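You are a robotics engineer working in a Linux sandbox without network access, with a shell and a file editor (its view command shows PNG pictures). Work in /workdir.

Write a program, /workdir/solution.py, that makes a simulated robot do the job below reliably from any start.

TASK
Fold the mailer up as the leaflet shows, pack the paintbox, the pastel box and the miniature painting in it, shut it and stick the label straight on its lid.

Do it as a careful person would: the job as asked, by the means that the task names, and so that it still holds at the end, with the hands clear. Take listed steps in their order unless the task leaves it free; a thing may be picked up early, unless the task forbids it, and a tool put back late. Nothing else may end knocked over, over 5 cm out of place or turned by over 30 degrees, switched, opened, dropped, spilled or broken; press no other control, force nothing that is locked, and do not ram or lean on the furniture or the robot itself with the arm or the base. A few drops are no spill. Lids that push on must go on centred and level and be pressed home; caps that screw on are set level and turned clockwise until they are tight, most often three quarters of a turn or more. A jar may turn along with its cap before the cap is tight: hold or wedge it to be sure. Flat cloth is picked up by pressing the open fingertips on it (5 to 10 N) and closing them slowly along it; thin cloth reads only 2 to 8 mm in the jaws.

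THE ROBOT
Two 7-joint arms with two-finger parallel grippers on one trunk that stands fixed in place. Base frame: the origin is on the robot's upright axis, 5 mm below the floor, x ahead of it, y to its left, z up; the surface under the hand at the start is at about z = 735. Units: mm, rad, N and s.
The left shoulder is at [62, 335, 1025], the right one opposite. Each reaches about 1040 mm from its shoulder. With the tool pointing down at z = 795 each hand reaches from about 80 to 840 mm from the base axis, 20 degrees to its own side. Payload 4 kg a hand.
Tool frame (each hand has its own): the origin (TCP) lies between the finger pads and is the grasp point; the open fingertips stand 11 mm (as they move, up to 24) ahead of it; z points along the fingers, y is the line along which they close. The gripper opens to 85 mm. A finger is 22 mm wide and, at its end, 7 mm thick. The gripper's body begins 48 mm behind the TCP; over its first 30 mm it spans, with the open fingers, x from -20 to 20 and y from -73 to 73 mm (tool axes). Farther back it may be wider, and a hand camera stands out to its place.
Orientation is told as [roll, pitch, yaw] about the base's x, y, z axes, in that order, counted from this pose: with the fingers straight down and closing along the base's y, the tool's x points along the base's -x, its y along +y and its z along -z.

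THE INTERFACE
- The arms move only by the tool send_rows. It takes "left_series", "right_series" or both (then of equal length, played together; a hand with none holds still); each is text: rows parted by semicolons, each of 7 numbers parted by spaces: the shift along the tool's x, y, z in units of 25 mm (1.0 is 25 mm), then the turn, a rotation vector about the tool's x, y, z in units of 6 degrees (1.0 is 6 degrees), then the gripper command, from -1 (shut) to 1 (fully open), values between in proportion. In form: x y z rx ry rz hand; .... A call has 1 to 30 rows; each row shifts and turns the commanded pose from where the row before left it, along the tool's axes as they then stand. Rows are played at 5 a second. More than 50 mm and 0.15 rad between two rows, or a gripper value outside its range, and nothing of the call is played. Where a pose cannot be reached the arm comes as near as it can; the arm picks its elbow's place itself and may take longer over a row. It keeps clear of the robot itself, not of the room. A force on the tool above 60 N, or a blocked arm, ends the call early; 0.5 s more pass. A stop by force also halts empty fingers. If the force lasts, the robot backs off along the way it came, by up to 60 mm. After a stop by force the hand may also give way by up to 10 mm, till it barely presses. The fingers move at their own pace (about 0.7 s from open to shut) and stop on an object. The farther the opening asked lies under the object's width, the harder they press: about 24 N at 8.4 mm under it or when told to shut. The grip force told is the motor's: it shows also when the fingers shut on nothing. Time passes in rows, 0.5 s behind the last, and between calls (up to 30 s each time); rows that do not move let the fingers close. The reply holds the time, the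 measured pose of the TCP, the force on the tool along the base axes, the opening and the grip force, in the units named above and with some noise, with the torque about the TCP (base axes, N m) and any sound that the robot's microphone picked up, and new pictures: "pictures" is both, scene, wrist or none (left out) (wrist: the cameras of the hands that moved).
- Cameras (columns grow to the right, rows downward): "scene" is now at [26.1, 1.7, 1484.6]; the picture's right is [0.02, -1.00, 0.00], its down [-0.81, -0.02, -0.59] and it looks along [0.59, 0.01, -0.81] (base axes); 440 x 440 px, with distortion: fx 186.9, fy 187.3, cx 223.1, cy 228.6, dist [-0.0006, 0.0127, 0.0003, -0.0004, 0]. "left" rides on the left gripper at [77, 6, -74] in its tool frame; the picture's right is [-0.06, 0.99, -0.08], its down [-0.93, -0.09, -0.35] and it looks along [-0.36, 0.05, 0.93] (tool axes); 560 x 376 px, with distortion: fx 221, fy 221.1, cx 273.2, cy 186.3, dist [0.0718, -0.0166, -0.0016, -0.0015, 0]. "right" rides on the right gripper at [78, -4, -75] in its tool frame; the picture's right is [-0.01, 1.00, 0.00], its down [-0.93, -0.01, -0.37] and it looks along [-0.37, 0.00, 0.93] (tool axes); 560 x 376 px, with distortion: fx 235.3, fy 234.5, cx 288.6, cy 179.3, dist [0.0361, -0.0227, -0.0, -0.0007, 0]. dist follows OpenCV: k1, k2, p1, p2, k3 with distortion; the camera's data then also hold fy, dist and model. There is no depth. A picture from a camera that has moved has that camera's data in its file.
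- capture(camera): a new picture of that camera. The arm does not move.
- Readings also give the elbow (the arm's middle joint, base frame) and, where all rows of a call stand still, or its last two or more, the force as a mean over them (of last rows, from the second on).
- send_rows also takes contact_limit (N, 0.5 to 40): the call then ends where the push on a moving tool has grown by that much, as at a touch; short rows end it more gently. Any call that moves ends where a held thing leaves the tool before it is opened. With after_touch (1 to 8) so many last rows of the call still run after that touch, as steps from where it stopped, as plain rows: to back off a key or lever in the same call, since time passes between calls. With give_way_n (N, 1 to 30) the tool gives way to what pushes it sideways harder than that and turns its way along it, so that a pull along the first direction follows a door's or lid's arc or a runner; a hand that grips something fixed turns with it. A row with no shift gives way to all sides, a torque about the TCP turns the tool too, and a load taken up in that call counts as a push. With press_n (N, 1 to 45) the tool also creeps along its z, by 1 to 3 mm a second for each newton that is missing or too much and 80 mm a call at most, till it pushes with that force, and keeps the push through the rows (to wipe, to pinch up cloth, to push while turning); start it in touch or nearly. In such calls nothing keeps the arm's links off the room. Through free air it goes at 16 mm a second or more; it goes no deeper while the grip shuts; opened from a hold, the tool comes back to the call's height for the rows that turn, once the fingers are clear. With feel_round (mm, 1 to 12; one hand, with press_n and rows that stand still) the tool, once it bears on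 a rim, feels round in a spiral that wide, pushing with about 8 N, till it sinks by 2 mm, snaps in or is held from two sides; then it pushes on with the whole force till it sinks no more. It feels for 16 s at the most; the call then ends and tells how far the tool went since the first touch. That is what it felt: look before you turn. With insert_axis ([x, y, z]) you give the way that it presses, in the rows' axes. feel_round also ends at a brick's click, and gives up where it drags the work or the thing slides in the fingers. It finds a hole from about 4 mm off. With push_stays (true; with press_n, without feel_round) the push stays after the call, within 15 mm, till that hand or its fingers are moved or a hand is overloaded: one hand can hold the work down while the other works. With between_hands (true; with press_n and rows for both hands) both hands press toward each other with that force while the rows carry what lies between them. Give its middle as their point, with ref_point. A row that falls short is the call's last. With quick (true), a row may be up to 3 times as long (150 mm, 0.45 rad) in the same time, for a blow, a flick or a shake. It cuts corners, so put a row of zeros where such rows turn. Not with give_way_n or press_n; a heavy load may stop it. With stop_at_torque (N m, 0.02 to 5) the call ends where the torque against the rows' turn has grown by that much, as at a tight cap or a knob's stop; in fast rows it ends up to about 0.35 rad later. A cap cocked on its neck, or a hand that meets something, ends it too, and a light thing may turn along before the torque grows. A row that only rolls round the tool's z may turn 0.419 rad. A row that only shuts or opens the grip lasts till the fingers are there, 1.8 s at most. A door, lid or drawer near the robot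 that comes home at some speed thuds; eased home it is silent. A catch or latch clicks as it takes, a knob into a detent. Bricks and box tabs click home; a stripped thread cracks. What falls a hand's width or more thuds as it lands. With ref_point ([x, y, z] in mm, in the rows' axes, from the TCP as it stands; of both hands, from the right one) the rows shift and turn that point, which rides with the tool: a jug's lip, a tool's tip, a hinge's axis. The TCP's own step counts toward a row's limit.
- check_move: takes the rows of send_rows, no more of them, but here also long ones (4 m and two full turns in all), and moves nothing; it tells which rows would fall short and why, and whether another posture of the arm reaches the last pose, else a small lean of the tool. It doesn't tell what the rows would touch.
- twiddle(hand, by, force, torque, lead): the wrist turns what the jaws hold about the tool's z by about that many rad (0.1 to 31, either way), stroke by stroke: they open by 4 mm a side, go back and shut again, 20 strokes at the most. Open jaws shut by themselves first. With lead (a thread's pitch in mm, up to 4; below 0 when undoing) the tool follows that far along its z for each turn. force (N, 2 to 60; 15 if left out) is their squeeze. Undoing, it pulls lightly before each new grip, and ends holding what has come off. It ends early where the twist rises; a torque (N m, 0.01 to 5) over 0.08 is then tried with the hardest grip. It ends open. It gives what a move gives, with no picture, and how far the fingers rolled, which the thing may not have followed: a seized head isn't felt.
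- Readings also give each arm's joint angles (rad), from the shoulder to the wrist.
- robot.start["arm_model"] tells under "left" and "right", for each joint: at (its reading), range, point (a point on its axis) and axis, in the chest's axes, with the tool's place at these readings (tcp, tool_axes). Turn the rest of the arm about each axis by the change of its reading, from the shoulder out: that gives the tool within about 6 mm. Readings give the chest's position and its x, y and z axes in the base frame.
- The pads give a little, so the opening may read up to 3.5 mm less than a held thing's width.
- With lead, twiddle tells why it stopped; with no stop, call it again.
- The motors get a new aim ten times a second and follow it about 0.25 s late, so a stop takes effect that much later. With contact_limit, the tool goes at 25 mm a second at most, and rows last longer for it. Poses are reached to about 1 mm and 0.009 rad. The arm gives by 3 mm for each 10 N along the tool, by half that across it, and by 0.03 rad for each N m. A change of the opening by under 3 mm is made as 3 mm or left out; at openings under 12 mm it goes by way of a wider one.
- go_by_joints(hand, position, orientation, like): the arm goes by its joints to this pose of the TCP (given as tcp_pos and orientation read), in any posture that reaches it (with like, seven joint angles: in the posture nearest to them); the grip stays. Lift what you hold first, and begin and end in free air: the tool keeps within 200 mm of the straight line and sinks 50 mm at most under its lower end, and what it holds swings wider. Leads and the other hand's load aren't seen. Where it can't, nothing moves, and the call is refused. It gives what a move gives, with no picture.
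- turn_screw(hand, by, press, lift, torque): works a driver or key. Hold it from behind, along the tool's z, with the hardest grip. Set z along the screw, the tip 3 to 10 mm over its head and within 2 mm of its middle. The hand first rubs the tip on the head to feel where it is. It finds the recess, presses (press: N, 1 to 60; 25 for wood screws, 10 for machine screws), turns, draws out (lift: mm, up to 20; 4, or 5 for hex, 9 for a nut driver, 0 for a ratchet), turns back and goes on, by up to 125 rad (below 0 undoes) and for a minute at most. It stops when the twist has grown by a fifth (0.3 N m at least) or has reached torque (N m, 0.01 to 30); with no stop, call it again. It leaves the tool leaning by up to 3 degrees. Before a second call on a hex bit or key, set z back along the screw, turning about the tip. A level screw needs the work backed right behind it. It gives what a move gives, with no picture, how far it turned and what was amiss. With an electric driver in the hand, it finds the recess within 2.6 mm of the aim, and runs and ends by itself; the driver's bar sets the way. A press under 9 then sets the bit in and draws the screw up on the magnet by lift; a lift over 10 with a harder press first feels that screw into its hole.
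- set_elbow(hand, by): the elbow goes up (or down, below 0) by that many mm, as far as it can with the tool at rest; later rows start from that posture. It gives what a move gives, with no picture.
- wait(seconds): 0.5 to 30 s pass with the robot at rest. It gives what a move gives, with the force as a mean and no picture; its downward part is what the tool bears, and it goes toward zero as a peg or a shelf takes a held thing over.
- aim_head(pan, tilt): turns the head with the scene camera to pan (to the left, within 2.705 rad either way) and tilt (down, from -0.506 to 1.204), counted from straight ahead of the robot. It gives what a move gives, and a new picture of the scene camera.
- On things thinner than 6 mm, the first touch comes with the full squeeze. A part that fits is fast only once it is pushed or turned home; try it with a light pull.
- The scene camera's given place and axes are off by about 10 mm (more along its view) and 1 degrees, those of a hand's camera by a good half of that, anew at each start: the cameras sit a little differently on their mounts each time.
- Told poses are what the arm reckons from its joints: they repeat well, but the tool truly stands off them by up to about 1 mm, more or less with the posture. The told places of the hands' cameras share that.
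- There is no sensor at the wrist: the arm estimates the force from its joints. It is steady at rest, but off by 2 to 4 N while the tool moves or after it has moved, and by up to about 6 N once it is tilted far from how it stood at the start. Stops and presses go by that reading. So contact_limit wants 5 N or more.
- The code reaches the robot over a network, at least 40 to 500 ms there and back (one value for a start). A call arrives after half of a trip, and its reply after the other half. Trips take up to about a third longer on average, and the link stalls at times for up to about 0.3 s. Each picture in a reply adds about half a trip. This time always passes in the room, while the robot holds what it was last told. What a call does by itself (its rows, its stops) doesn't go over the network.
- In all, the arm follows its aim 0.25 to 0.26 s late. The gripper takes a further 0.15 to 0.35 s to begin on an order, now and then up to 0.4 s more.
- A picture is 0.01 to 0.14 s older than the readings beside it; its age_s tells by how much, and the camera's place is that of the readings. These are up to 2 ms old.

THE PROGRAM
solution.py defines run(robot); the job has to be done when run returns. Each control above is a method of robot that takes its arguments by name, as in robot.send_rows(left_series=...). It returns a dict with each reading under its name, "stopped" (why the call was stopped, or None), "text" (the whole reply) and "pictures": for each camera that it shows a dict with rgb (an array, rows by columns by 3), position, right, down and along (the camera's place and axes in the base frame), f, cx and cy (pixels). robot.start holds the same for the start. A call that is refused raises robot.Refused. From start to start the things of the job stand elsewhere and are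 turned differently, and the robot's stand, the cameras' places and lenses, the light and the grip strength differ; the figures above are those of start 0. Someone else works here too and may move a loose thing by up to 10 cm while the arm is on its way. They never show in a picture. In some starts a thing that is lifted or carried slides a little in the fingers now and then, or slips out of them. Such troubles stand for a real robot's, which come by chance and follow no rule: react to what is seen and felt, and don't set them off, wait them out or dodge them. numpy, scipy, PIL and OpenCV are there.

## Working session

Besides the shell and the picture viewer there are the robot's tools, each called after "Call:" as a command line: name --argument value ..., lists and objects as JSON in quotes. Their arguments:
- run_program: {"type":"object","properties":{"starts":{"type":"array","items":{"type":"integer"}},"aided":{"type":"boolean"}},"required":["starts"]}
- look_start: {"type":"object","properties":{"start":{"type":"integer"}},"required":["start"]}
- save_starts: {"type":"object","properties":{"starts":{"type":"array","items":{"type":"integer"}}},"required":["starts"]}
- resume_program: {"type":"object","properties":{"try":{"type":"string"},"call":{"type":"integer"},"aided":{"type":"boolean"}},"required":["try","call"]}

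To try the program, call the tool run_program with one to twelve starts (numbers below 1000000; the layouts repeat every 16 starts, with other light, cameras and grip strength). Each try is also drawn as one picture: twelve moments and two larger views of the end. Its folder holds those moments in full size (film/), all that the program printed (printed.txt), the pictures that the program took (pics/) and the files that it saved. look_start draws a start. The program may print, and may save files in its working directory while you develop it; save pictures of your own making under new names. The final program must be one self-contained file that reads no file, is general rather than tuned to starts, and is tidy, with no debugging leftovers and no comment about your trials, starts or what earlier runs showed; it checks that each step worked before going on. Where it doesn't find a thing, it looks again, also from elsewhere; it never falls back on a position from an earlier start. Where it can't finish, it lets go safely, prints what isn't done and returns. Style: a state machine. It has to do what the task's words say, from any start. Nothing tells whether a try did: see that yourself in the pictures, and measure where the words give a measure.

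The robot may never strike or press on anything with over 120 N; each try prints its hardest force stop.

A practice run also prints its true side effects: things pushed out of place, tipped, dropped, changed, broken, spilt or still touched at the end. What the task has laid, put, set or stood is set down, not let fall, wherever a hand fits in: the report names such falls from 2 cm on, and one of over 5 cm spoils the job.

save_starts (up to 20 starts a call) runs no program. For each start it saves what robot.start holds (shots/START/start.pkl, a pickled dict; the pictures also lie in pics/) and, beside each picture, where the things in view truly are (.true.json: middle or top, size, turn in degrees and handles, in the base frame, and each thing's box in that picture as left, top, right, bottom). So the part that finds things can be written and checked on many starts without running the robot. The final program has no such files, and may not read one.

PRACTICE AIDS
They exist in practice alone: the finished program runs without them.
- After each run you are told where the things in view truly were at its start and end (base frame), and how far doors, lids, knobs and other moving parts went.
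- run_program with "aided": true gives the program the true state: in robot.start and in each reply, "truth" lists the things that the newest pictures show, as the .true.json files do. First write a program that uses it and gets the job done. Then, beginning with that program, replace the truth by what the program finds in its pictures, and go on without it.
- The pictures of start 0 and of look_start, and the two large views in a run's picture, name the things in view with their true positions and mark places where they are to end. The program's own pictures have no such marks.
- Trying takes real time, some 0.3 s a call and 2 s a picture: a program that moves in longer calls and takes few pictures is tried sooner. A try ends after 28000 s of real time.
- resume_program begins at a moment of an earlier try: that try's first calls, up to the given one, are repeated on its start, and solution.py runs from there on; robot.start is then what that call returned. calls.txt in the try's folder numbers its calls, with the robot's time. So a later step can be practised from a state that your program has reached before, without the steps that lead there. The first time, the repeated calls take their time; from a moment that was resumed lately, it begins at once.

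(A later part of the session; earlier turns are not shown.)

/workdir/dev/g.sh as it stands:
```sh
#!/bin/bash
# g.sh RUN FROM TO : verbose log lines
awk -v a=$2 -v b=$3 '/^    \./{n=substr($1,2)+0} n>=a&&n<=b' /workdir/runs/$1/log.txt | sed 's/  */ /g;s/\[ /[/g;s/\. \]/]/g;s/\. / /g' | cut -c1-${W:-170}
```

```bash
cd /workdir; cat dev/src/e_vision.py dev/src/f_survey.py
```

```text
# ---------------------------------------------------------------- cameras and edges

class View:
    """A picture, with the lens and place of its camera and the arms that stand in its way."""

    def __init__(self, picture, mount, arm_centres, arm_radii):
        self.rgb = np.asarray(picture["rgb"], np.float32)
        self.smooth = cv2.GaussianBlur(self.rgb, (0, 0), 0.6)
        axes = np.column_stack([picture[name] for name in ("right", "down", "along")])
        self.told = Frame(vec(*picture["position"]), Rotation.from_matrix(axes).as_matrix())
        self.told_focal = vec(picture["f"], picture.get("fy", picture["f"]))
        self.middle = vec(picture["cx"], picture["cy"])
        self.distortion = picture.get("dist", np.zeros(5))
        self.arms = arm_centres, arm_radii
        self.play = np.zeros(3)
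        self.mount(mount)

    def mount(self, error):
        """Allow for how the camera differs from its data: a shift and a turn in its own axes, and per cent of focal length."""
        self.frame = self.told.times(Frame(error[:3], Rotation.from_rotvec(error[3:6], degrees=True).as_matrix()))
        self.focal = self.told_focal * (1 + error[6] / 100)
        self.eye = self.frame.o

    def project(self, points):
        local = self.frame.local(points) @ (np.eye(3) + np.cross(np.eye(3), np.radians(self.play)))
        x, y = np.moveaxis(np.clip(local[..., :2] / np.maximum(local[..., 2:], 1), -1.6, 1.6), -1, 0)
        k1, k2, p1, p2, k3 = self.distortion
        r = x * x + y * y
        gain = 1 + r * (k1 + r * (k2 + r * k3))
        pixels = np.stack([x * gain + 2 * p1 * x * y + p2 * (r + 2 * x * x), y * gain + p1 * (r + 2 * y * y) + 2 * p2 * x * y], -1)
        return np.where(r[..., None] < 2.5, pixels * self.focal + self.middle, -1000)

    def shows(self, points):
        pixels = self.project(points)
        seen = ((pixels > 3) & (pixels < vec(*self.rgb.shape[1::-1]) - 4)).all(-1)
        rays, ranges = unit(points - self.eye), length(points - self.eye)
        for centre, radius in zip(self.arms[0] - self.eye, self.arms[1] + 3):
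            if length(centre) > radius + 12:
                along = rays @ centre
                seen &= (along < 0) | (along > ranges) | (centre @ centre - along ** 2 > radius ** 2)
        return seen

    def colours(self, pixels):
        """The colours at a two-dimensional array of pixels."""
        if not pixels.size:
            return np.zeros((*pixels.shape[:-1], 3))
        return cv2.remap(self.smooth, pixels.astype(np.float32), None, cv2.INTER_LINEAR, borderMode=cv2.BORDER_REPLICATE)

    def across(self, points, normals, tangents):
        """The pixels of edge points, and the directions in the picture that lead out over the edge."""
        pixels = self.project(points)
        ways = unit((self.project(points + tangents) - pixels)[:, ::-1] * (1, -1) + 1e-9)
        return pixels, ways * np.sign(((self.project(points + normals) - pixels) * ways).sum(1, keepdims=True))

    def nearest_edges(self, pixels, ways, reach, of_white):
        """How far along each way white ends, or else the ground's colour begins, and whether that is clear."""
        offsets = np.arange(-reach - 1, reach + 1.1, 0.5)
        lines = pixels[:, None] + ways[:, None] * offsets[:, None]
        profile = sum(self.colours(lines + ways[:, None, ::-1] * (aside, -aside)) for aside in (-1, 0, 1)) / 3
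        if of_white or not len(profile):
            profile = whiteness(profile)
        else:
            profile = 60 * np.tanh(length(profile - np.median(profile[:, -1], 0)) / 60) ** 2
        steps, least = profile[:, :-3] - profile[:, 3:], np.maximum(10, 0.22 * profile.max(1))
        offsets = offsets[:-3] + 0.75
        best = 1 + (steps * np.exp(-0.7 * (offsets / reach) ** 2))[:, 1:-1].argmax(1)
        before, peak, after = (steps[np.arange(len(steps)), best + k] for k in (-1, 0, 1))
        is_edge = (peak >= np.maximum(before, after)) & (peak > least)
        return offsets[best] + 0.25 * (after - before) / np.maximum(2 * peak - before - after, 1e-6), is_edge


def whiteness(rgb):
    """High on card and paper, and about nothing on the table, the fingers and the card's cut edges."""
    return rgb[..., 2] - 0.4 * rgb[..., 0]


class Plan:
    """A picture laid out on a level plane, with rows along y and columns along x of the base frame."""

    def __init__(self, view, middle, half_size, grain):
        self.grain, self.corner = grain, middle - vec(*half_size, 0)
        self.points = self.point(np.stack(np.meshgrid(*(np.arange(2 * half / grain) for half in half_size)), -1))
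        self.rgb = cv2.remap(view.rgb, view.project(self.points).astype(np.float32), None, cv2.INTER_LINEAR)
        self.seen = view.shows(self.points)

    def point(self, cells):
        return self.corner + np.asarray(cells, float) @ np.eye(3)[:2] * self.grain

    def cells(self, points):
        return ((points - self.corner)[..., :2] / self.grain).round().astype(np.int32)

    def cover(self, outlines):
        mask = np.zeros(self.seen.shape, np.uint8)
        for outline in outlines:
            cv2.fillConvexPoly(mask, cv2.convexHull(self.cells(outline)), 1)
        return mask > 0


def cast(points, eye, height):
    """Where points seem to lie on a level plane."""
    return eye + (points - eye) * (height - eye[2]) / (points[..., 2:] - eye[2])


class Edges:
    """The edges that a picture shows near the marks of a shape."""

    def __init__(self, view, shape, reach):
        marks = shape.marks(view.eye)
        self.view = view
        self.sought = np.flatnonzero(shape.telling(view.eye) & view.shows(marks[0]))
        pixels, ways = view.across(*(part[self.sought] for part in marks))
        offsets, is_edge = view.nearest_edges(pixels, ways, reach, shape.is_white)
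        self.found, self.ways = self.sought[is_edge], ways[is_edge]
        self.pixels = (pixels + ways * offsets[:, None])[is_edge]

    def misses(self, shape):
        return ((self.view.project(shape.marks(self.view.eye)[0][self.found]) - self.pixels) * self.ways).sum(1)


def fit_edges(views, shape_of, leeway, reaches=(7, 4, 2.5, 2.5)):
    """The parameters, expected within their leeway of zero, for which a shape best meets the edges in the views.
    Each view may also turn a little, by the play in the arm's joints."""
    def arranged(values):
        for view, play in zip(views, values[len(leeway):].reshape(-1, 3)):
            view.play = play.copy()
        return shape_of(values[:len(leeway)])

    def residuals(values, edges, tolerance):
        shape = arranged(values)
        misses = np.concatenate([seen.misses(shape) for seen in edges])
        return np.append(np.sign(misses) * np.sqrt(np.log1p((misses / tolerance) ** 2)), values / scale)

    scale = np.append(leeway, [0.08] * 3 * len(views))
    values = np.zeros(len(scale))
    for reach in reaches:
        shape = arranged(values)
        edges = [Edges(view, shape, reach) for view in views]
        values = least_squares(residuals, values, x_scale=scale, max_nfev=12, xtol=1e-3, ftol=1e-4, args=(edges, reach / 4)).x
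    arranged(values)
    return values[:len(leeway)]


def agreement(views, shape, chosen=None):
    """The share of a shape's edges that the views show in place; low too where they show hardly any."""
    sought, met = 3, 0
    for edges in (Edges(view, shape, 2.5) for view in views):
        sought += len(edges.sought) if chosen is None else chosen[edges.sought].sum()
        met += ((abs(edges.misses(shape)) < 1.3) & (chosen is None or chosen[edges.found])).sum()
    return met / sought


# ---------------------------------------------------------------- finding things

LABEL_HALF = vec(50, 47.5)
FEEDER_HEIGHT = 75
CORNERS = np.array([(-1, -1), (1, -1), (1, 1), (-1, 1)], float)


def grown(mask, cells):
    return ndimage.distance_transform_edt(~mask) <= cells if mask.any() else mask


def patches(mask, least=0):
    """The connected parts of a mask, largest first."""
    labels, count = ndimage.label(mask)
    areas = np.bincount(labels.ravel())
    return [labels == k for k in sorted(range(1, count + 1), key=lambda k: -areas[k]) if areas[k] >= least]


def bounding_frame(points):
    """The least rectangle round level points: its middle's frame, turned by under 45 degrees, and its half size."""
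    yaw = wrapped(cv2.minAreaRect(points[:, :2].astype(np.float32))[2], 90)
    local = points @ turn(Z, yaw)
    return level_frame(*turn(Z, yaw) @ (local.max(0) + local.min(0)) / 2, yaw), np.ptp(local, axis=0)[:2] / 2


def tint(rgb):
    """Two numbers for a colour that do not change with its brightness."""
    logs = np.log(rgb + 12)
    return np.stack([logs[..., 0] - logs[..., 1], (logs[..., 0] + logs[..., 1] - 2 * logs[..., 2]) / 1.7], -1)


def mailer_cover(plan, eye, mailer):
    outlines = [frame.point(panel.outline @ np.eye(3)[:2]) for frame, panel in zip(mailer.panel_frames(), PANELS.values())]
    return plan.cover(cast(outline, eye, plan.corner[2]) for outline in outlines)


def find_mailer(view, guess, yaws):
    """Search a picture for a mailer that is folded like a guess, in any place and turned from it by any of some yaws."""
    height = guess.frame.o[2] + CARD
    plan = Plan(view, vec(560, 0, height), (640, 900), 6)
    white = np.log(np.maximum(whiteness(plan.rgb), 0) + 25)
    white = np.where(plan.seen, white, np.median(white[plan.seen])).astype(np.float32)
    best = (-np.inf,)
    for yaw in yaws:
        shape = guess.shifted(0, 0, yaw)
        points, normals, _ = (part[shape.telling(view.eye)] for part in shape.marks(view.eye))
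        stencil = np.zeros((151, 151), np.float32)
        for offset in (-12, -6, 6, 12):
            cells = 75.5 + (cast(points + offset * normals, view.eye, height) - guess.frame.o)[:, :2] / plan.grain
            columns, rows = np.clip(cells, 0, 150).astype(int).T
            np.add.at(stencil, (rows, columns), -np.sign(offset))
        _, score, _, cell = cv2.minMaxLoc(cv2.filter2D(white, -1, stencil))
        best = max(best, (score, yaw, cell))
    return guess._replace(frame=level_frame(*plan.point(best[2]) - Z * CARD, guess.frame.yaw + best[1]))


def fit_mailer(views, guess, creases):
    """Slide and turn a mailer and bend some of its creases, until it meets the edges in the views."""
    def shape(values):
        return guess.shifted(*values[:3]).bent({name: guess.angle(name) + value for name, value in zip(creases, values[3:])})

    return shape(fit_edges(views, shape, vec(8, 8, 3, *[5] * len(creases)), (14, 8, 4, 2.5)))


class Table(NamedTuple):
    """The table top, in a frame with x toward the wall, with its colour and the leaflet that stands on it."""
    frame: Frame
    half: np.ndarray
    leaflet: list

    def inside(self, points):
        return (self.half - abs(self.frame.local(points)[..., :2])).min(-1)

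    def top(self):
        return Block(self.frame, (*-self.half - 20, -700), (*self.half + 20, 0))

    def fixtures(self):
        wall = Block(self.frame, (self.half[0] + 10, -2000, -700), (self.half[0] + 500, 2000, 1500))
        return [wall] + self.leaflet


def table_mask(plan, blank):
    """Where a plan shows the same colour as round the blank."""
    colours, brightness = tint(cv2.GaussianBlur(plan.rgb, (0, 0), 1)), plan.rgb.sum(-1)
    ring = grown(blank, 60 / plan.grain) & ~grown(blank, 15 / plan.grain) & plan.seen
    white = np.median(colours[blank & plan.seen], 0)
    wood = np.median(colours[ring], 0) - white
    share = (colours - white) @ wood / (wood @ wood)
    aside = length(colours - white - share[..., None] * wood)
    return (share > 0.55) & (aside < 0.06 + 0.2 * length(wood)) & (brightness > 0.4 * np.median(brightness[ring])) & plan.seen


def find_table(view, mailer):
    plan = Plan(view, vec(660, 0, mailer.frame.o[2]), (520, 1000), 4)
    blank = mailer_cover(plan, view.eye, mailer)
    wood = ndimage.binary_opening(table_mask(plan, blank), iterations=2)
    frame, half = bounding_frame(plan.points[wood & patches(wood | grown(blank, 4))[0]])
    local = frame.local(plan.points)
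    covered = (abs(local[..., :2]) < half - 20).all(-1) & ~wood & ~grown(blank, 4) & plan.seen
    stands = patches(ndimage.binary_opening(covered, np.ones((7, 7))), least=30000 / plan.grain ** 2)
    return Table(frame, half, [block for patch in stands for block in leaflet_blocks(frame, local[patch])])


def leaflet_blocks(table, hidden):
    """Steps that enclose the leaning leaflet, from the part of the table that it hides."""
    def raggedness(yaw):
        depths = hidden @ turn(Z, yaw)[:, 0]
        return np.percentile(depths, 12) - np.percentile(depths, 0.2)

    yaw = min(range(-30, 31), key=raggedness)
    depths, widths, _ = (hidden @ turn(Z, yaw)).T
    front = np.percentile(depths, 0.2) - 6
    foot = widths[depths < front + 50]
    return [Block(table.times(level_frame(0, 0, 0, yaw)), (front + setback, foot.min() - 8, 0), (front + 205, foot.max() + 8, height))
            for setback, height in ((0, 70), (25, 140), (50, 210), (75, 275))]


class Label(NamedTuple):
    """A flat label, in a frame with y toward the head of its text."""
    frame: Frame
    is_white = True

    def marks(self, eye):
        points, normals = (np.array(part) @ np.eye(3)[:2] for part in zip(*outline_marks(CORNERS * LABEL_HALF, 3)))
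        return self.frame.point(points), normals @ self.frame.R.T, np.cross(Z, normals) @ self.frame.R.T

    def telling(self, eye):
        return True

    def shifted(self, x, y, yaw, z=0):
        return Label(self.frame.times(level_frame(x, y, z, yaw)))

    def feeder(self):
        return [Block(self.frame, (-62, -25, -FEEDER_HEIGHT), (62, 97, 2)), Block(self.frame, (-50, -48, -3), (50, 48, 2))]


def find_label(view, mailer, table):
    """Search a picture for the white label, and tell by the dark feeder under it which way it faces."""
    plan = Plan(view, vec(580, 0, table.frame.o[2] + FEEDER_HEIGHT), (440, 800), 2.5)
    free = ~grown(mailer_cover(plan, view.eye, mailer), 2) & plan.seen & (table.inside(plan.points) > -90)
    white, light = np.log(ndimage.grey_closing(plan.rgb.min(-1), 5) + 20), np.log(plan.rgb.max(-1) + 20)
    white[~free] = np.median(white[free])
    offsets = np.stack(np.meshgrid(*[np.arange(-34, 35) * plan.grain] * 2), -1)
    found = []
    for yaw in range(0, 90, 5):
        beyond = abs(offsets @ turn(Z, yaw)[:2, :2]).max(-1) - LABEL_HALF.mean()
        paper, border = abs(beyond + 10) < 10, abs(beyond - 5) < 5
        contrasts = cv2.filter2D(white, -1, paper / paper.sum() - border / border.sum())
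        _, contrast, _, cell = cv2.minMaxLoc(contrasts, free.astype(np.uint8))
        for facing in range(yaw, 360, 90):
            label = Label(level_frame(*plan.point(cell), facing))
            feeder, sheet = (plan.cover([cast(block.corners(), view.eye, plan.corner[2])]) for block in label.feeder())
            found.append((contrast + light[sheet].mean() - light[feeder & ~sheet].mean(), label))
    return max(found, key=lambda entry: entry[0])[1]


def fit_level(views, shape, leeway, reaches=(7, 4, 2.5, 2.5)):
    """Slide and turn a shape, and raise it if a fourth leeway is given, until it meets the edges in the views."""
    return shape.shifted(*fit_edges(views, lambda values: shape.shifted(*values), vec(*leeway), reaches))


PAINTING, PASTELS, PAINTBOX = "miniature painting", "pastel box", "paintbox"
USUAL_HALF = {PAINTING: vec(38, 25.5), PASTELS: vec(35, 24), PAINTBOX: vec(55, 23)}
ITEM_HEIGHT = 16


class Item(NamedTuple):
    """A flat box, in a frame under its middle with x along its length."""
    frame: Frame
    half: np.ndarray
    is_white = False

    def marks(self, eye):
        points, normals = (np.array(part) for part in zip(*outline_marks(CORNERS, 0.1)))
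        points, normals = self.frame.point(points * self.half @ np.eye(3)[:2]), normals @ self.frame.R.T[:2]
        is_turned_away = ((points - eye) * normals).sum(1, keepdims=True) > 0
        return points + Z * ITEM_HEIGHT * is_turned_away, normals, np.cross(Z, normals)

    def telling(self, eye):
        return True

    def shifted(self, x, y, yaw, longer=0, wider=0):
        return Item(self.frame.times(level_frame(x, y, 0, yaw)), self.half + (longer, wider))

    def block(self):
        return Block(self.frame, (*-self.half, 0), (*self.half, ITEM_HEIGHT + 1))


def find_item(name, plan, ground):
    """Search the ground of a plan for an item by its size and colours; None if it is not there."""
    if not ground.any():
        return None
    logs = np.log(plan.rgb + 12)
    logs = np.where(ground[..., None], logs, np.median(logs[ground], 0))
    coarse = ndimage.median_filter(logs[::round(20 / plan.grain), ::round(20 / plan.grain)], (15, 15, 1))
    red, green, blue = np.moveaxis(logs - cv2.resize(coarse, logs.shape[1::-1]), -1, 0) * ground
    odd = np.minimum(1, np.hypot(red - green, green - blue) / 0.35 + np.maximum(abs(green) - 0.2, 0) / 0.4)
    teal, purple = red - green < -0.3, (blue - green > 0.35) & (red - green > 0.05)
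    orange = (red - green > 0.08) & (blue - green < 0.1)
    colour = {PAINTING: 2.0 * purple - teal, PASTELS: 0.6 * orange - 3.0 * purple - 3.0 * teal, PAINTBOX: 1.0 * teal - orange}[name]
    offsets = np.stack(np.meshgrid(*[np.arange(-round(80 / plan.grain), round(80 / plan.grain) + 1) * plan.grain] * 2), -1)
    best = (-np.inf,)
    for yaw in range(0, 180, 6):
        beyond = (abs(offsets @ turn(Z, yaw)[:2, :2]) - USUAL_HALF[name]).max(-1)
        top, border = (part / part.sum() for part in (beyond < 0, abs(beyond - 7) < 7))
        _, score, _, cell = cv2.minMaxLoc(cv2.filter2D(odd, -1, top - border) + cv2.filter2D(colour, -1, top))
        best = max(best, (score, yaw, cell))
    score, yaw, cell = best
    return Item(level_frame(*plan.point(cell) - Z * ITEM_HEIGHT, yaw), USUAL_HALF[name]) if score > 0.6 else None
```

```bash
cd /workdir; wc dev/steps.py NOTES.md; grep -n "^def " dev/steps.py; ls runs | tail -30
```

```text
  242   751 14939 dev/steps.py
   52  1306  7928 NOTES.md
  294  2057 22867 total
2:def low(pose):
5:def lift(pose,z): return (pose[0]+Z*z,pose[1],pose[2])
6:def onto(pose,z): return lift(pose,z-low(pose))
7:def shift(pose,d): return (pose[0]+d,pose[1],pose[2])
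8:def walk(E,n,t,g,roll,pre=4,yaw=9,L=110,pitch=45):
21:def pinpose(s,xy,g,lean,roll,z):
24:def level(b,s,xy):
29:def dowalk(b,h,w,cam=None):
33:def pinY(s,xy,lean,rock,z,cam=1):
37:def pin(b,h,pose,F=30,lat=(0,0),hov=50):
41:def touch(p,n,R,g,gap=0):
45:def frontpt(a,r,x): return V(x,-57.5-r*cosd(a)-1.5*sind(a),1.5+r*sind(a)-1.5*cosd(a))
46:def backpt(a,r,x): return frontpt(a,r,x)*V(1,-1,1)
47:def front1(b,s,x):
52:def backpose(s,a,u=0):
60:def frontpose(s,a):
67:def bear(b,h,pose,n=7,fmax=30):
72:def stage1(b,s):
84:def sidept(s,x0,a,r,y): return V(s*(x0+r*cosd(a)+1.5*sind(a)),y,1.5+r*sind(a)-1.5*cosd(a))
85:def about(pose,c,R): return (c+R@(pose[0]-c),R@pose[1],pose[2])
86:def winggrip(s,a,l,w,g,r=28,y=192):
90:def back(b,s):
106:def _panels():
121:def placed(ang):
127:def sidetool(s,lean,yaw=0): return rot(Z,-s*yaw)@rot(Y,s*lean)@frame(-Z,-Y)
128:def earpose(s,t,e,wall,gap=0):
135:def basepin(s,xy,lean=30): return onto(T(V(*xy,0),sidetool(s,lean),0),3)
136:def ears(b,s,top=150,dwell=10):
147:def pads(g,sides=(-1,1)): return np.array([V(i,j*(g/2+w*(6 if k<5 else 13)),-k) for i in (-11,11) for j in sides for w in (0,1) for k in range(40)])
148:def flappose(s,a):
153:def rolltool(s,lam,tilt): return rot(Y,s*lam)@rot(X,tilt)@frame(-Z,-Y)
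154:def rollpose(s,f,rho=36,gap=0.5):
161:def side(b,s):
175:def pack(b):
188:def holdwall(b,s):
192:def leavewall(b,s):
195:def wingpose(s,e,gap=0):
200:def wing(b,s,top=162,dwell=10):
205:def tuckpose(s,a,g,out=0,lean=75):
209:def tuck(b,s,top=95,dwell=8):
217:def lidpt(L,Tk,r,panel):
219:def shuttool(s,tilt): return rot(X,tilt)@frame(-Z,-s*X)
220:def diepose(s,L,Tk,gap,r=45):
225:def lidpose(s,L,tilt,g,a=30):
228:def shut(b,s):
239:def labeltool(psi,pitch,cam=1):
039_start15
040_start15
041_start15
042_start15
043_start15
044_start15
045_start15
046_start15
047_start15
048_start15
049_start15
050_start15
051_start15
052_start15
055_start16
055_start17
055_start18
055_start19
055_start20
055_start21
055_start22
055_start23
055_start24
055_start25
055_start26
055_start27
056_start32
056_start33
056_start34
056_start38
```

```bash
cd /workdir; sed -n 136,242p dev/steps.py
```

```text
def ears(b,s,top=150,dwell=10):
    M,P=HAND[s],HAND[-s]
    for t,w in ((1,'back'),(-1,'front')):
        CARD['ear',s,t]=-10
        p0=earpose(s,t,-10,CARD[w],10)
        b.do(M,[shift(p0,V(s*50,0,30)),shift(p0,V(s*35,0,0)),p0]); b.show('pre',M,M)
        CARD['ear',s,t]=None
        for e0,e1 in ((-10,top),): b.do(M,[earpose(s,t,e,CARD[w]) for e in np.linspace(e0,e1,20)],step=10,settle=1); b.show('ear%d'%e1,M,M)
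        wait(b,dwell)
        b.do(M,[earpose(s,t,e,CARD[w]) for e in np.linspace(top,70,6)]+[shift(earpose(s,t,70,CARD[w]),V(s*65,0,20))],step=20); b.show('rel',M,M)
        CARD['ear',s,t]=88
def pads(g,sides=(-1,1)): return np.array([V(i,j*(g/2+w*(6 if k<5 else 13)),-k) for i in (-11,11) for j in sides for w in (0,1) for k in range(40)])
def flappose(s,a):
    R=rot(Y,s*45)@frame(-Z,rot(Z,s*np.interp(a,[45,85],[0,90]))@(-s*X)); g=np.interp(a,[8,25],[14,0])
    Q,o=placed({('outer',s):a})['outer',s]; c0=V(s*np.interp(a,[8,25,60,90],[240,232,228,215]),np.interp(a,[20,80],[0,-10]),0)
    c=pads(g)@R.T@Q+c0; adv=c[s*c[:,0]<243.5,2].max()
    return T(o+Q@(c0-Z*(1.5+adv)),R,g)
def rolltool(s,lam,tilt): return rot(Y,s*lam)@rot(X,tilt)@frame(-Z,-Y)
def rollpose(s,f,rho=36,gap=0.5):
    lam=min(45,90-f/2); u=np.clip(f/140,0,1); R=rolltool(s,lam,26*u); up=-np.sign(R[0,1])*s
    Q,o=placed({('outer',s):90,('top',s):min(f,70),('inner',s):max(f-70,0)})['inner',s]
    adv=(pads(0,[up])@R.T@Q)[:,2].max(); p=o+Q@V(s*(175+rho),-10+30*u,-1.5-adv)
    g=(99.5+gap-s*p[0])/cosd(lam)
    if f<90: g=max(g,np.interp(f,[0,60],[30,60]))
    return T(p,R,g,V(0,up*g/2,0))
def side(b,s):
    M,P=HAND[s],HAND[-s]
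    w=walk(V(s*243.5,8,0),-s*X,Y,14,30,yaw=14,pre=3.5,L=145)
    b.do(M,[T(V(s*250,0,80),sidetool(s,20,-45),0),w['hover']])
    CARD['outer',s]=None
    dowalk(b,M,w)
    for a0,a1 in ((8,25),(25,90)): b.do(M,[flappose(s,a) for a in np.linspace(a0,a1,9)],step=14,settle=1); b.show('flap%d'%a1,M,M)
    for a0,a1 in ((0,90),(90,166)): b.do(M,[rollpose(s,a) for a in np.linspace(a0,a1,12)],step=8,settle=2); b.show('roll%d'%a1,M,M)
    p=T(V(s*95,20,18),rolltool(s,0,26),18)
    b.do(M,p,step=5,settle=1); b.show('down',M,M)
    b.do(M,(None,None,4),settle=3); b.show('pinch',M,M); p=b.at(M)
    for F in (35,50,60,35): b.do(M,shift(p,b.comp(M)@V(0,0,-F)-Z*4),step=2,settle=2); b.show('press',M,M)
    CARD.update({('outer',s):90,('top',s):90,('inner',s):90})
TRAY={'front':90,'back':89,'lid':1,**{(k,s):90 for k in ('outer','top','inner') for s in (1,-1)},**{('ear',s,t):90 for s in (1,-1) for t in (1,-1)}}
def pack(b):
    h='left'; z=3
    for name in ('miniature painting','pastel box','paintbox'):
        b.snap('scene'); t=b.th[name]; c=b.W.T@(t['centre']-b.o); L,Wd,H=t['size']; yaw=t['yaw']-np.degrees(np.arctan2(b.W[1,0],b.W[0,0]))
        if name=='paintbox': Rp=rot(X,5)@frame(-Z,-X); Rg=rot(Z,(yaw+90)%180-90)@frame(-Z,-X); y=-9; b.do(h,[T(V(-300,0,200),frame(-Z,d),60) for d in (X,Y)])
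        else: Rp=rot(X,12)@frame(-Z,-Y); Rg=rot(Z,(yaw-90+10)%180-10)@Rp; y=-2
        g=T(V(c[0],c[1],6),Rg,Wd); op=(g[0],g[1],Wd+28)
        b.do(h,[lift(op,130),op],settle=1); b.do(h,(None,None,0),settle=3); b.show('grip',h)
        p=T(V(0,y,6+z),Rp,Wd); p=(p[0],p[1],0)
        b.do(h,[lift(b.at(h),130),shift(p,V(-200,-70,130-z)),shift(p,V(0,-70,130-z)),shift(p,V(0,-20,85-z)),shift(p,V(0,0,70-z))]); b.show('over',h,h)
        b.do(h,lift(p,1),step=12,settle=1); b.show('down',h,h)
        b.do(h,(None,None,Wd+8),settle=3); p=b.at(h)
        b.do(h,[lift(p,75-z),shift(p,V(0,-70,130-z)),shift(p,V(-200,-70,130-z))],step=25); b.show('out',h,h); z+=H
def holdwall(b,s):
    h=HAND[s]; R=rolltool(s,0,32); p=T(V(s*95,-22,42),R,10); op=(p[0],R,36)
    b.do(h,[shift(op,V(s*20,-75,70)),shift(op,V(0,-28,45)),op],step=20,settle=1); b.do(h,(None,None,0),settle=3)
    b.by(h,b.comp(h)@V(0,0,-8),settle=1); b.show('hold',h)
def leavewall(b,s):
    h=HAND[s]; b.do(h,(*b.meas(h),None)); b.do(h,(None,None,30),settle=3); p=b.at(h)
    b.do(h,[shift(p,V(0,-28,45)),shift(p,V(s*20,-75,70))],step=20)
def wingpose(s,e,gap=0):
    R=rot(X,np.interp(e,[0,50,100,160],[-5,0,15,25]))@sidetool(s,np.interp(e,[40,160],[62,45]))
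    Q,o=placed({**CARD,('wing',s):e})['wing',s]; c0=V(s*(87+np.interp(e,[20,70,120,160],[50,42,42,52])),190,0); c=FINGER@R.T@Q+c0
    adv=c[s*c[:,0]<148,2].max()
    return T(o+Q@(c0-Z*(1.5+adv+gap)),R,0)
def wing(b,s,top=162,dwell=10):
    h=HAND[s]; p0=wingpose(s,0,12)
    b.do(h,[shift(p0,V(s*110,-100,20)),shift(p0,V(s*70,0,10)),p0]); b.show('pre',h,h); CARD['wing',s]=None
    b.do(h,[wingpose(s,e) for e in np.linspace(0,top,20)],step=10,settle=1); b.show('wing',h,h); wait(b,dwell)
    b.do(h,[wingpose(s,e) for e in np.linspace(top,75,6)]+[shift(wingpose(s,75),V(s*65,-30,20))],step=20); b.show('rel',h,h); CARD['wing',s]=95
def tuckpose(s,a,g,out=0,lean=75):
    Q,o=placed({**CARD,'tuck':a})['tuck']; R=frame(V(-s*sind(lean),-cosd(lean),0),Y)
    p=T(o+Q@(V(s*60,239+42,0)-R[:,2]*out),Q@R,3)
    return (p[0],p[1],g)
def tuck(b,s,top=95,dwell=8):
    h=HAND[s]
    b.do(h,[tuckpose(s,0,50,110),tuckpose(s,0,50)],settle=1); b.show('pre',h,h); CARD['tuck']=None
    b.do(h,(None,None,0),settle=3); b.show('grip',h,h)
    for a0,a1 in ((0,30),(30,top)): b.do(h,[tuckpose(s,a,0) for a in np.linspace(a0,a1,8)],settle=1); b.show('tuck',None,h)
    wait(b,dwell)
    b.do(h,[tuckpose(s,a,0) for a in np.linspace(top,60,5)]); b.do(h,(None,None,30),settle=2)
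    b.do(h,tuckpose(s,60,30,90)); b.show('rel',h,h); CARD['tuck']=55
def lidpt(L,Tk,r,panel):
    Q,o=placed({**CARD,'lid':L,'tuck':Tk})[panel]; return o+Q@V(0,239+r,-1.5)
def shuttool(s,tilt): return rot(X,tilt)@frame(-Z,-s*X)
def diepose(s,L,Tk,gap,r=45):
    t0=np.interp(L,[0,20],[-20,-35])
    R=shuttool(s,t0+L); rear=np.sign(R[1,1]); B=lidpt(L,Tk,r,'tuck')+X*s*40
    n=rot(X,L+CARD['back']-90)@Y; g=(lidpt(L,Tk,0,'lid')-B)@n/(rear*R[:,1]@n)+gap
    return T(B,R,g,V(0,-rear*g/2,0))
def lidpose(s,L,tilt,g,a=30):
    R=shuttool(s,tilt); rear=np.sign(R[1,1])
    return T(lidpt(L,0,-a,'lid')+X*s*40,R,g,V(0,rear*g/2,0))
def shut(b,s):
    h=HAND[s]; o=HAND[-s]
    p0=diepose(s,0,52,30)
    b.do(h,[lift(b.at(h),60),shift(p0,V(s*60,0,70)),lift(p0,25)],settle=1); b.show('pre',h,o); CARD['lid']=None
    b.do(h,[diepose(s,0,a,np.interp(a,[52,100],[30,15])) for a in np.linspace(52,110,8)],step=6,settle=1); b.show('t110',h,o)
    b.do(h,diepose(s,0,110,0),step=3,settle=2); b.show('die',h,o)
    for a0,a1 in ((0,25),(25,50),(50,62)): b.do(h,[diepose(s,a,110,0) for a in np.linspace(a0,a1,7)],settle=1); b.show('lid%d'%a1,h,o)
    b.do(h,[lidpose(s,62,35,55),lidpose(s,62,20,70),lidpose(s,64,10,70)],step=6,settle=1); b.show('open',h,o)
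    b.do(h,[lidpose(s,a,10,70) for a in (70,76,82,86,91)],step=5,settle=1); b.show('down',h,o)
    b.by(h,b.comp(h)@V(0,0,-15),step=2,settle=2); b.show('press',h,o); wait(b,10)
    b.by(h,Z*60,step=5,settle=2); b.show('up',h,o)
def labeltool(psi,pitch,cam=1):
    """approach from the left for psi>0"""
    d=V(sind(psi),cosd(psi),0)
    return rot(X,-pitch)@frame(d,cam*np.cross(d,Z))
```

```bash
cd /workdir; grep -v '^    \.' runs/056_start33/log.txt | cut -c1-190
```

```text
== SURVEY #0 t0 cpu0
== CALIBRATE #6 t22 cpu4
== PLAN #54 t100 cpu7
   0.67 [450.  -90.  723.3] -114 s1 0.79 [570.   30.  723.3] -98 s1 0.85 [530.  -60.  723.3] -90 s-1 0.75 [530.    0.  723.3] -74 s-1
== MAKE_ROOM #57 t107 cpu72
== ALIGN_BLANK #111 t221 cpu75
   I a0.95 #117 [ 603.4 -267.7  723.3] 82.4 err[-0.3 -0.7  0.2] 0.6 tilt0 
   I a0.91 #146 [518.1 -96.6 723.3] 116.4 err[-0.3  0.3  0.2] 0.6 tilt0 
   refused go_by_joints it found no way there; nothing moved
!! Trouble while sliding the blank into reach: go_by_joints was refused: it found no way there; nothing moved
== ALIGN_BLANK #162 t319 cpu80
   I a0.96 #186 [ 489.1 -106.3  723.3] 140.2 err[-0.5 -0.8  0.2] -0.2 tilt0 
   I a0.95 #219 [459.1 -97.5 723.3] 166.1 err[ 0.2 -0.5  0.2] -0.1 tilt0 
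   I a0.97 #250 [451.  -97.8 723.3] -175.6 err[-0.   0.2  0.2] 0.6 tilt0 
   I a0.94 #280 [466.  -81.2 723.3] -139.6 err[-0.1 -0.2  0.2] 0.6 tilt0 
   I a0.96 #311 [452.6 -88.5 723.3] -121.8 err[0.2 0.6 0.2] -0.2 tilt0 
   I a0.93 #332 [451.  -90.2 723.3] -116.2 err[-0.6  0.8  0.2] 0.2 tilt0 
== RAISE_FRONT #332 t701 cpu93
   I a0.96 #344 [451.1 -90.1 723.3] -116.1 err[-0.5  0.7  0.2] 0.1 tilt0 
   I a0.95 #366 [452.7 -91.9 723.3] -115.2 err[-0.1  0.3  0.2] 0.2 tilt0 FW=28(29)
== RAISE_BACK #366 t759 cpu94
   I a0.92 #378 [452.6 -91.7 723.3] -115.2 err[0.1 0.5 0.2] 0.2 tilt0 FW=28(29)
   I a0.94 #406 [452.4 -91.4 723.3] -115.1 err[0.3 0.7 0.2] 0.1 tilt0 FW=29(29)
!! Trouble while raising the back wall: the back wall still lies flat
== RAISE_BACK #408 t840 cpu96
   I a0.97 #419 [452.  -91.3 723.3] -115.2 err[-0.7  0.8  0.2] 0.2 tilt0 FW=28(29)
   I a0.96 #443 [453.8 -89.3 723.3] -112.7 err[-0.3  0.   0.2] 0.7 tilt0 FW=29(28)
!! Trouble while raising the back wall: the back wall still lies flat
== RAISE_BACK #445 t906 cpu98
   I a0.96 #455 [453.9 -88.5 723.3] -112.7 err[-0.5 -0.1  0.2] -0.3 tilt0 FW=28(28)
   I a0.78 #481 [454.9 -87.4 723.3] -111.6 err[-0.4 -0.1  0.2] 0.6 tilt0 BW=38(39) FW=28(28) L=2(1)
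== CREASE_BACK #481 t974 cpu100
   I a0.84 #493 [455.1 -87.5 723.3] -111.6 err[-0.5 -0.3  0.2] 0.6 tilt0 BW=39(39) FW=28(28)
   I a0.82 #517 [454.8 -87.1 723.3] -111.6 err[-0.2  0.2  0.2] 0.6 tilt0 BW=87(87) FW=28 L=2(2) LBE=-12(-12) RBE=-8
== CREASE_FRONT #517 t1036 cpu103
   I a0.78 #544 [458.3 -88.2 723.3] -110.6 err[-0.4  0.5  0.2] 0.6 tilt0 BW=87(87) FW=87(87) LBE=-12(-12) LFE=-8(-9) RBE=-12 RFE=-9
== ALIGN_RIGHT #544 t1088 cpu105
   I a0.81 #550 [458.3 -88.5 723.3] -110.6 err[-0.7  0.5  0.2] 0.6 tilt0 BW=87(87) FW=86(87) LBE=-13(-12) LFE=-8(-9) RBE=-12 RFE=-9
   I a0.73 #591 [541.6  25.8 723.3] -100.6 err[-0.3  0.4  0.2] 0.6 tilt0 BW=80(79) FW=86(86) L=-2(-0) LBE=-13 LFE=-9 RBE=-13(-12) RFE=-10(-9)
   I a0.70 #608 [563.2  27.5 723.3] -97.8 err[-0.6  0.7  0.2] -0.2 tilt0 BW=73(73) FW=86(86) L=18(-0) LBE=-12 LFE=-9 RBE=-12(-12) RFE=-9(-9)
== RIGHT_EARS #608 t1212 cpu110
end #608 t1212 real 12482..13885 cpu 110
```

```bash
cd /workdir; dev/g.sh 056_start33 379 402; echo; dev/g.sh 056_start33 456 477; grep -v '^    \.' runs/056_start34/log.txt | grep RAISE_BACK -A1 | cut -c1-100
```

```text
 .379 t781 g approach:1498 r[-28.8 236 421.2] F[-1 -1 1] g44.4 s0.90
 .380 t784 g approach:1498 r[-237.3 227.5 536.5] F[0 0 2] g44.4 s1.09
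 .381 t788 g approach:1498 r[-280.6 121.2 464] F[-1 -1 3] g44.4 s1.10
 .382 t790 g approach:1498 r[75.2 267.7 55.4] F[0 1 1] g44.4 s0.96
 .383 t792 s approach:1498 r[75.1 268.7 54.4] F[-1 0 1] g14.3 s0.95
 .384 t793 s follow:1502 r[76.4 267.8 9] F[0 -1 1] g14.3 s1.00
 .385 t794 s lift_edge:1761 r[76.1 268.3 6.4] F[1 0 2] g14.3 s0.99
 .386 t795 s lift_edge:1761 r[76.1 268.3 3.9] F[0 1 2] g14.3 s0.99
 .387 t796 s lift_edge:1761 r[76.1 268.4 3.5] F[1 1 4] g14.3 s1.00
 .388 t798 s follow:1502 r[101.8 268.3 1.7] F[0 1 2] g14.3 s1.06
 .389 t799 s lift_edge:1764 r[99.5 268.6 1.9] F[0 1 1] g14.3 s1.06
 .390 t800 s lift_edge:1764 r[96.8 268.6 1.4] F[0 1 2] g14.3 s1.05
 .391 t801 s lift_edge:1764 r[95.6 269.1 2.4] F[3 1 3] g14.3 s1.04
 .392 t802 s lift_edge:1764 r[95.3 269.2 2.4] F[4 1 4] g14.3 s1.04
 .393 t809 s follow:1502 r[91.5 261.5 4.5] F[0 0 4] g14.3 s1.00
 .394 t813 s follow:1502 r[75.8 263 9] F[2 1 2] g14.3 s0.98
 .395 t819 s follow:1502 r[62.1 35.7 205.5] F[1 1 1] g0.0 s0.48
 .396 t822 s follow:1502 r[71.9 233 111.4] F[0 0 1] g0.0 s0.93
 .397 t823 s withdraw:1508 r[72.9 233.4 112.1] F[-1 1 1] g0.0 s0.93
 .398 t825 s withdraw:1511 r[122.3 238.1 161.3] F[-2 1 -1] g0.0 s0.96
 .399 t828 g look:1546 r[266.7 44.3 170.6] F[-1 1 1] g0.0 s0.42
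 .400 t830 g look:1546 r[162.9 49 178] F[0 -2 3] g0.0 s0.29
 .401 t831 s look:1546 r[163 48.9 177.8] F[0 -2 3] g0.0 s0.29
 .402 t832 w look:1547

 .456 t926 g approach:1498 r[75.8 268.7 53.5] F[-2 0 1] g0.0 s0.92
 .457 t928 s approach:1498 r[75.9 268.3 53.7] F[-2 0 1] g14.1 s0.92
 .458 t930 s follow:1502 r[74.9 268.6 10.2] F[-1 0 1] g14.1 s0.96
 .459 t931 s lift_edge:1761 r[74.6 268.4 7.8] F[0 0 1] g14.1 s0.97
 .460 t932 s lift_edge:1761 r[74.7 268 5.8] F[0 0 0] g14.1 s0.97
 .461 t934 s lift_edge:1761 r[74 268.6 3.5] F[-1 2 4] g14.1 s0.97
 .462 t935 s lift_edge:1761 r[74 268.6 3.4] F[-1 1 7] g14.1 s0.98
 .463 t937 s follow:1502 r[101.7 267.6 1.4] F[-1 -2 1] g14.1 s1.03
 .464 t938 s lift_edge:1764 r[99.6 267.5 1.3] F[-1 -1 1] g14.1 s1.02
 .465 t940 s lift_edge:1764 r[96.8 267.5 0.9] F[-1 -2 0] g14.1 s1.01
 .466 t941 s lift_edge:1764 r[94.8 267.5 1.5] F[-1 -3 1] g14.1 s1.01
 .467 t942 s lift_edge:1764 r[94.1 267.6 1.5] F[2 -3 3] g13.6 s1.00
 .468 t948 s follow:1502 r[93.7 261.8 2.6] F[4 0 3] g14.1 s1.03
 .469 t953 s follow:1502 r[73.3 261.9 8.1] F[0 0 0] g14.1 s0.90
 .470 t959 s follow:1502 r[60.3 34.7 204.9] F[-1 1 0] g0.0 s0.51
 .471 t961 s follow:1502 r[71 232.9 109.7] F[-2 1 1] g0.0 s0.97
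 .472 t962 s withdraw:1508 r[71.1 232.5 110] F[-2 1 1] g0.0 s0.96
 .473 t963 s withdraw:1511 r[120.7 236.4 159.4] F[-1 -1 3] g0.0 s0.98
 .474 t965 g look:1546 r[163.4 309.9 258.2] F[0 1 0] g0.0 s0.94
 .475 t967 g look:1546 r[165.8 47.1 178.5] F[-1 1 2] g0.0 s0.31
 .476 t968 s look:1546 r[165.7 48.1 179.1] F[-2 1 2] g0.0 s0.32
 .477 t970 w look:1547
== RAISE_BACK #298 t581 cpu83
   I a0.97 #310 [470.1 215.6 731. ] -60.3 err[-0.9 -0.7  0.5] 0.3 tilt0 FW=25(27)
```

```bash
cd /workdir; dev/g.sh 056_start33 186 310 | grep ' s drag' | grep 'r\[.*l\[' | cut -c1-150 | sed 's/ s[01]\.[0-9]*//g; s/ g0.[0-9]//g; s/ s drag//'
```

```text
 .191 t385:1701 r[5.7 144.4 9] F[0 -1 0] l[-5.9 -56 10.1] F[0 -1 -1]
 .192 t387:1703 r[6.1 144.7 3.7] F[-1 0 10] l[-3.8 -56 3.9] F[1 -3 11]
 .193 t392:1704 r[-51.6 129.6 5.3] F[6 4 13] l[91.3 -11.5 4.6] F[-3 -6 9]
 .194 t393:1705 r[-51.6 129.6 13.1] F[0 -1 0] l[91.6 -12.6 12.5] F[-1 -2 -1]
 .222 t461:1701 r[39.4 135.3 9.8] F[0 0 1] l[-39.3 -48.1 10.5] F[-1 -2 0]
 .223 t462:1703 r[39.4 136.4 3.8] F[1 2 13] l[-38.8 -47.6 4.2] F[-2 -1 13]
 .224 t466:1704 r[-22.7 141.1 4.8] F[6 2 13] l[23 -53.2 4.5] F[-6 -2 9]
 .225 t468:1705 r[-23.3 141.1 13.3] F[-1 -1 0] l[23.5 -52.8 12.4] F[0 -2 -1]
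 .253 t528:1701 r[80.1 104.3 8.9] F[0 -1 1] l[-79.8 -15.8 10.6] F[-1 -1 0]
 .254 t530:1703 r[80.1 104.5 3.8] F[2 1 14] l[-78.4 -17.4 3.6] F[0 -3 12]
 .255 t536:1704 r[-51.6 115.2 4.2] F[3 1 8] l[-20.8 -84.2 4.2] F[2 2 12]
 .256 t538:1705 r[-52.1 115.1 12.8] F[-2 -2 0] l[-21.3 -84.5 11.8] F[0 -1 0]
 .283 t597:1701 r[91.3 83.6 9.5] F[1 -1 1] l[-91.3 4 10.8] F[-1 0 0]
 .284 t599:1703 r[91.5 83.5 3.4] F[1 -1 10] l[-91 2.4 4.3] F[-2 -2 10]
 .285 t603:1704 r[67.4 111.1 3.9] F[4 -3 12] l[-63.3 -41.3 4.2] F[3 -2 12]
 .286 t605:1705 r[66.4 111.8 12.2] F[-1 -1 0] l[-62.8 -42.3 12.7] F[-2 0 -1]
```

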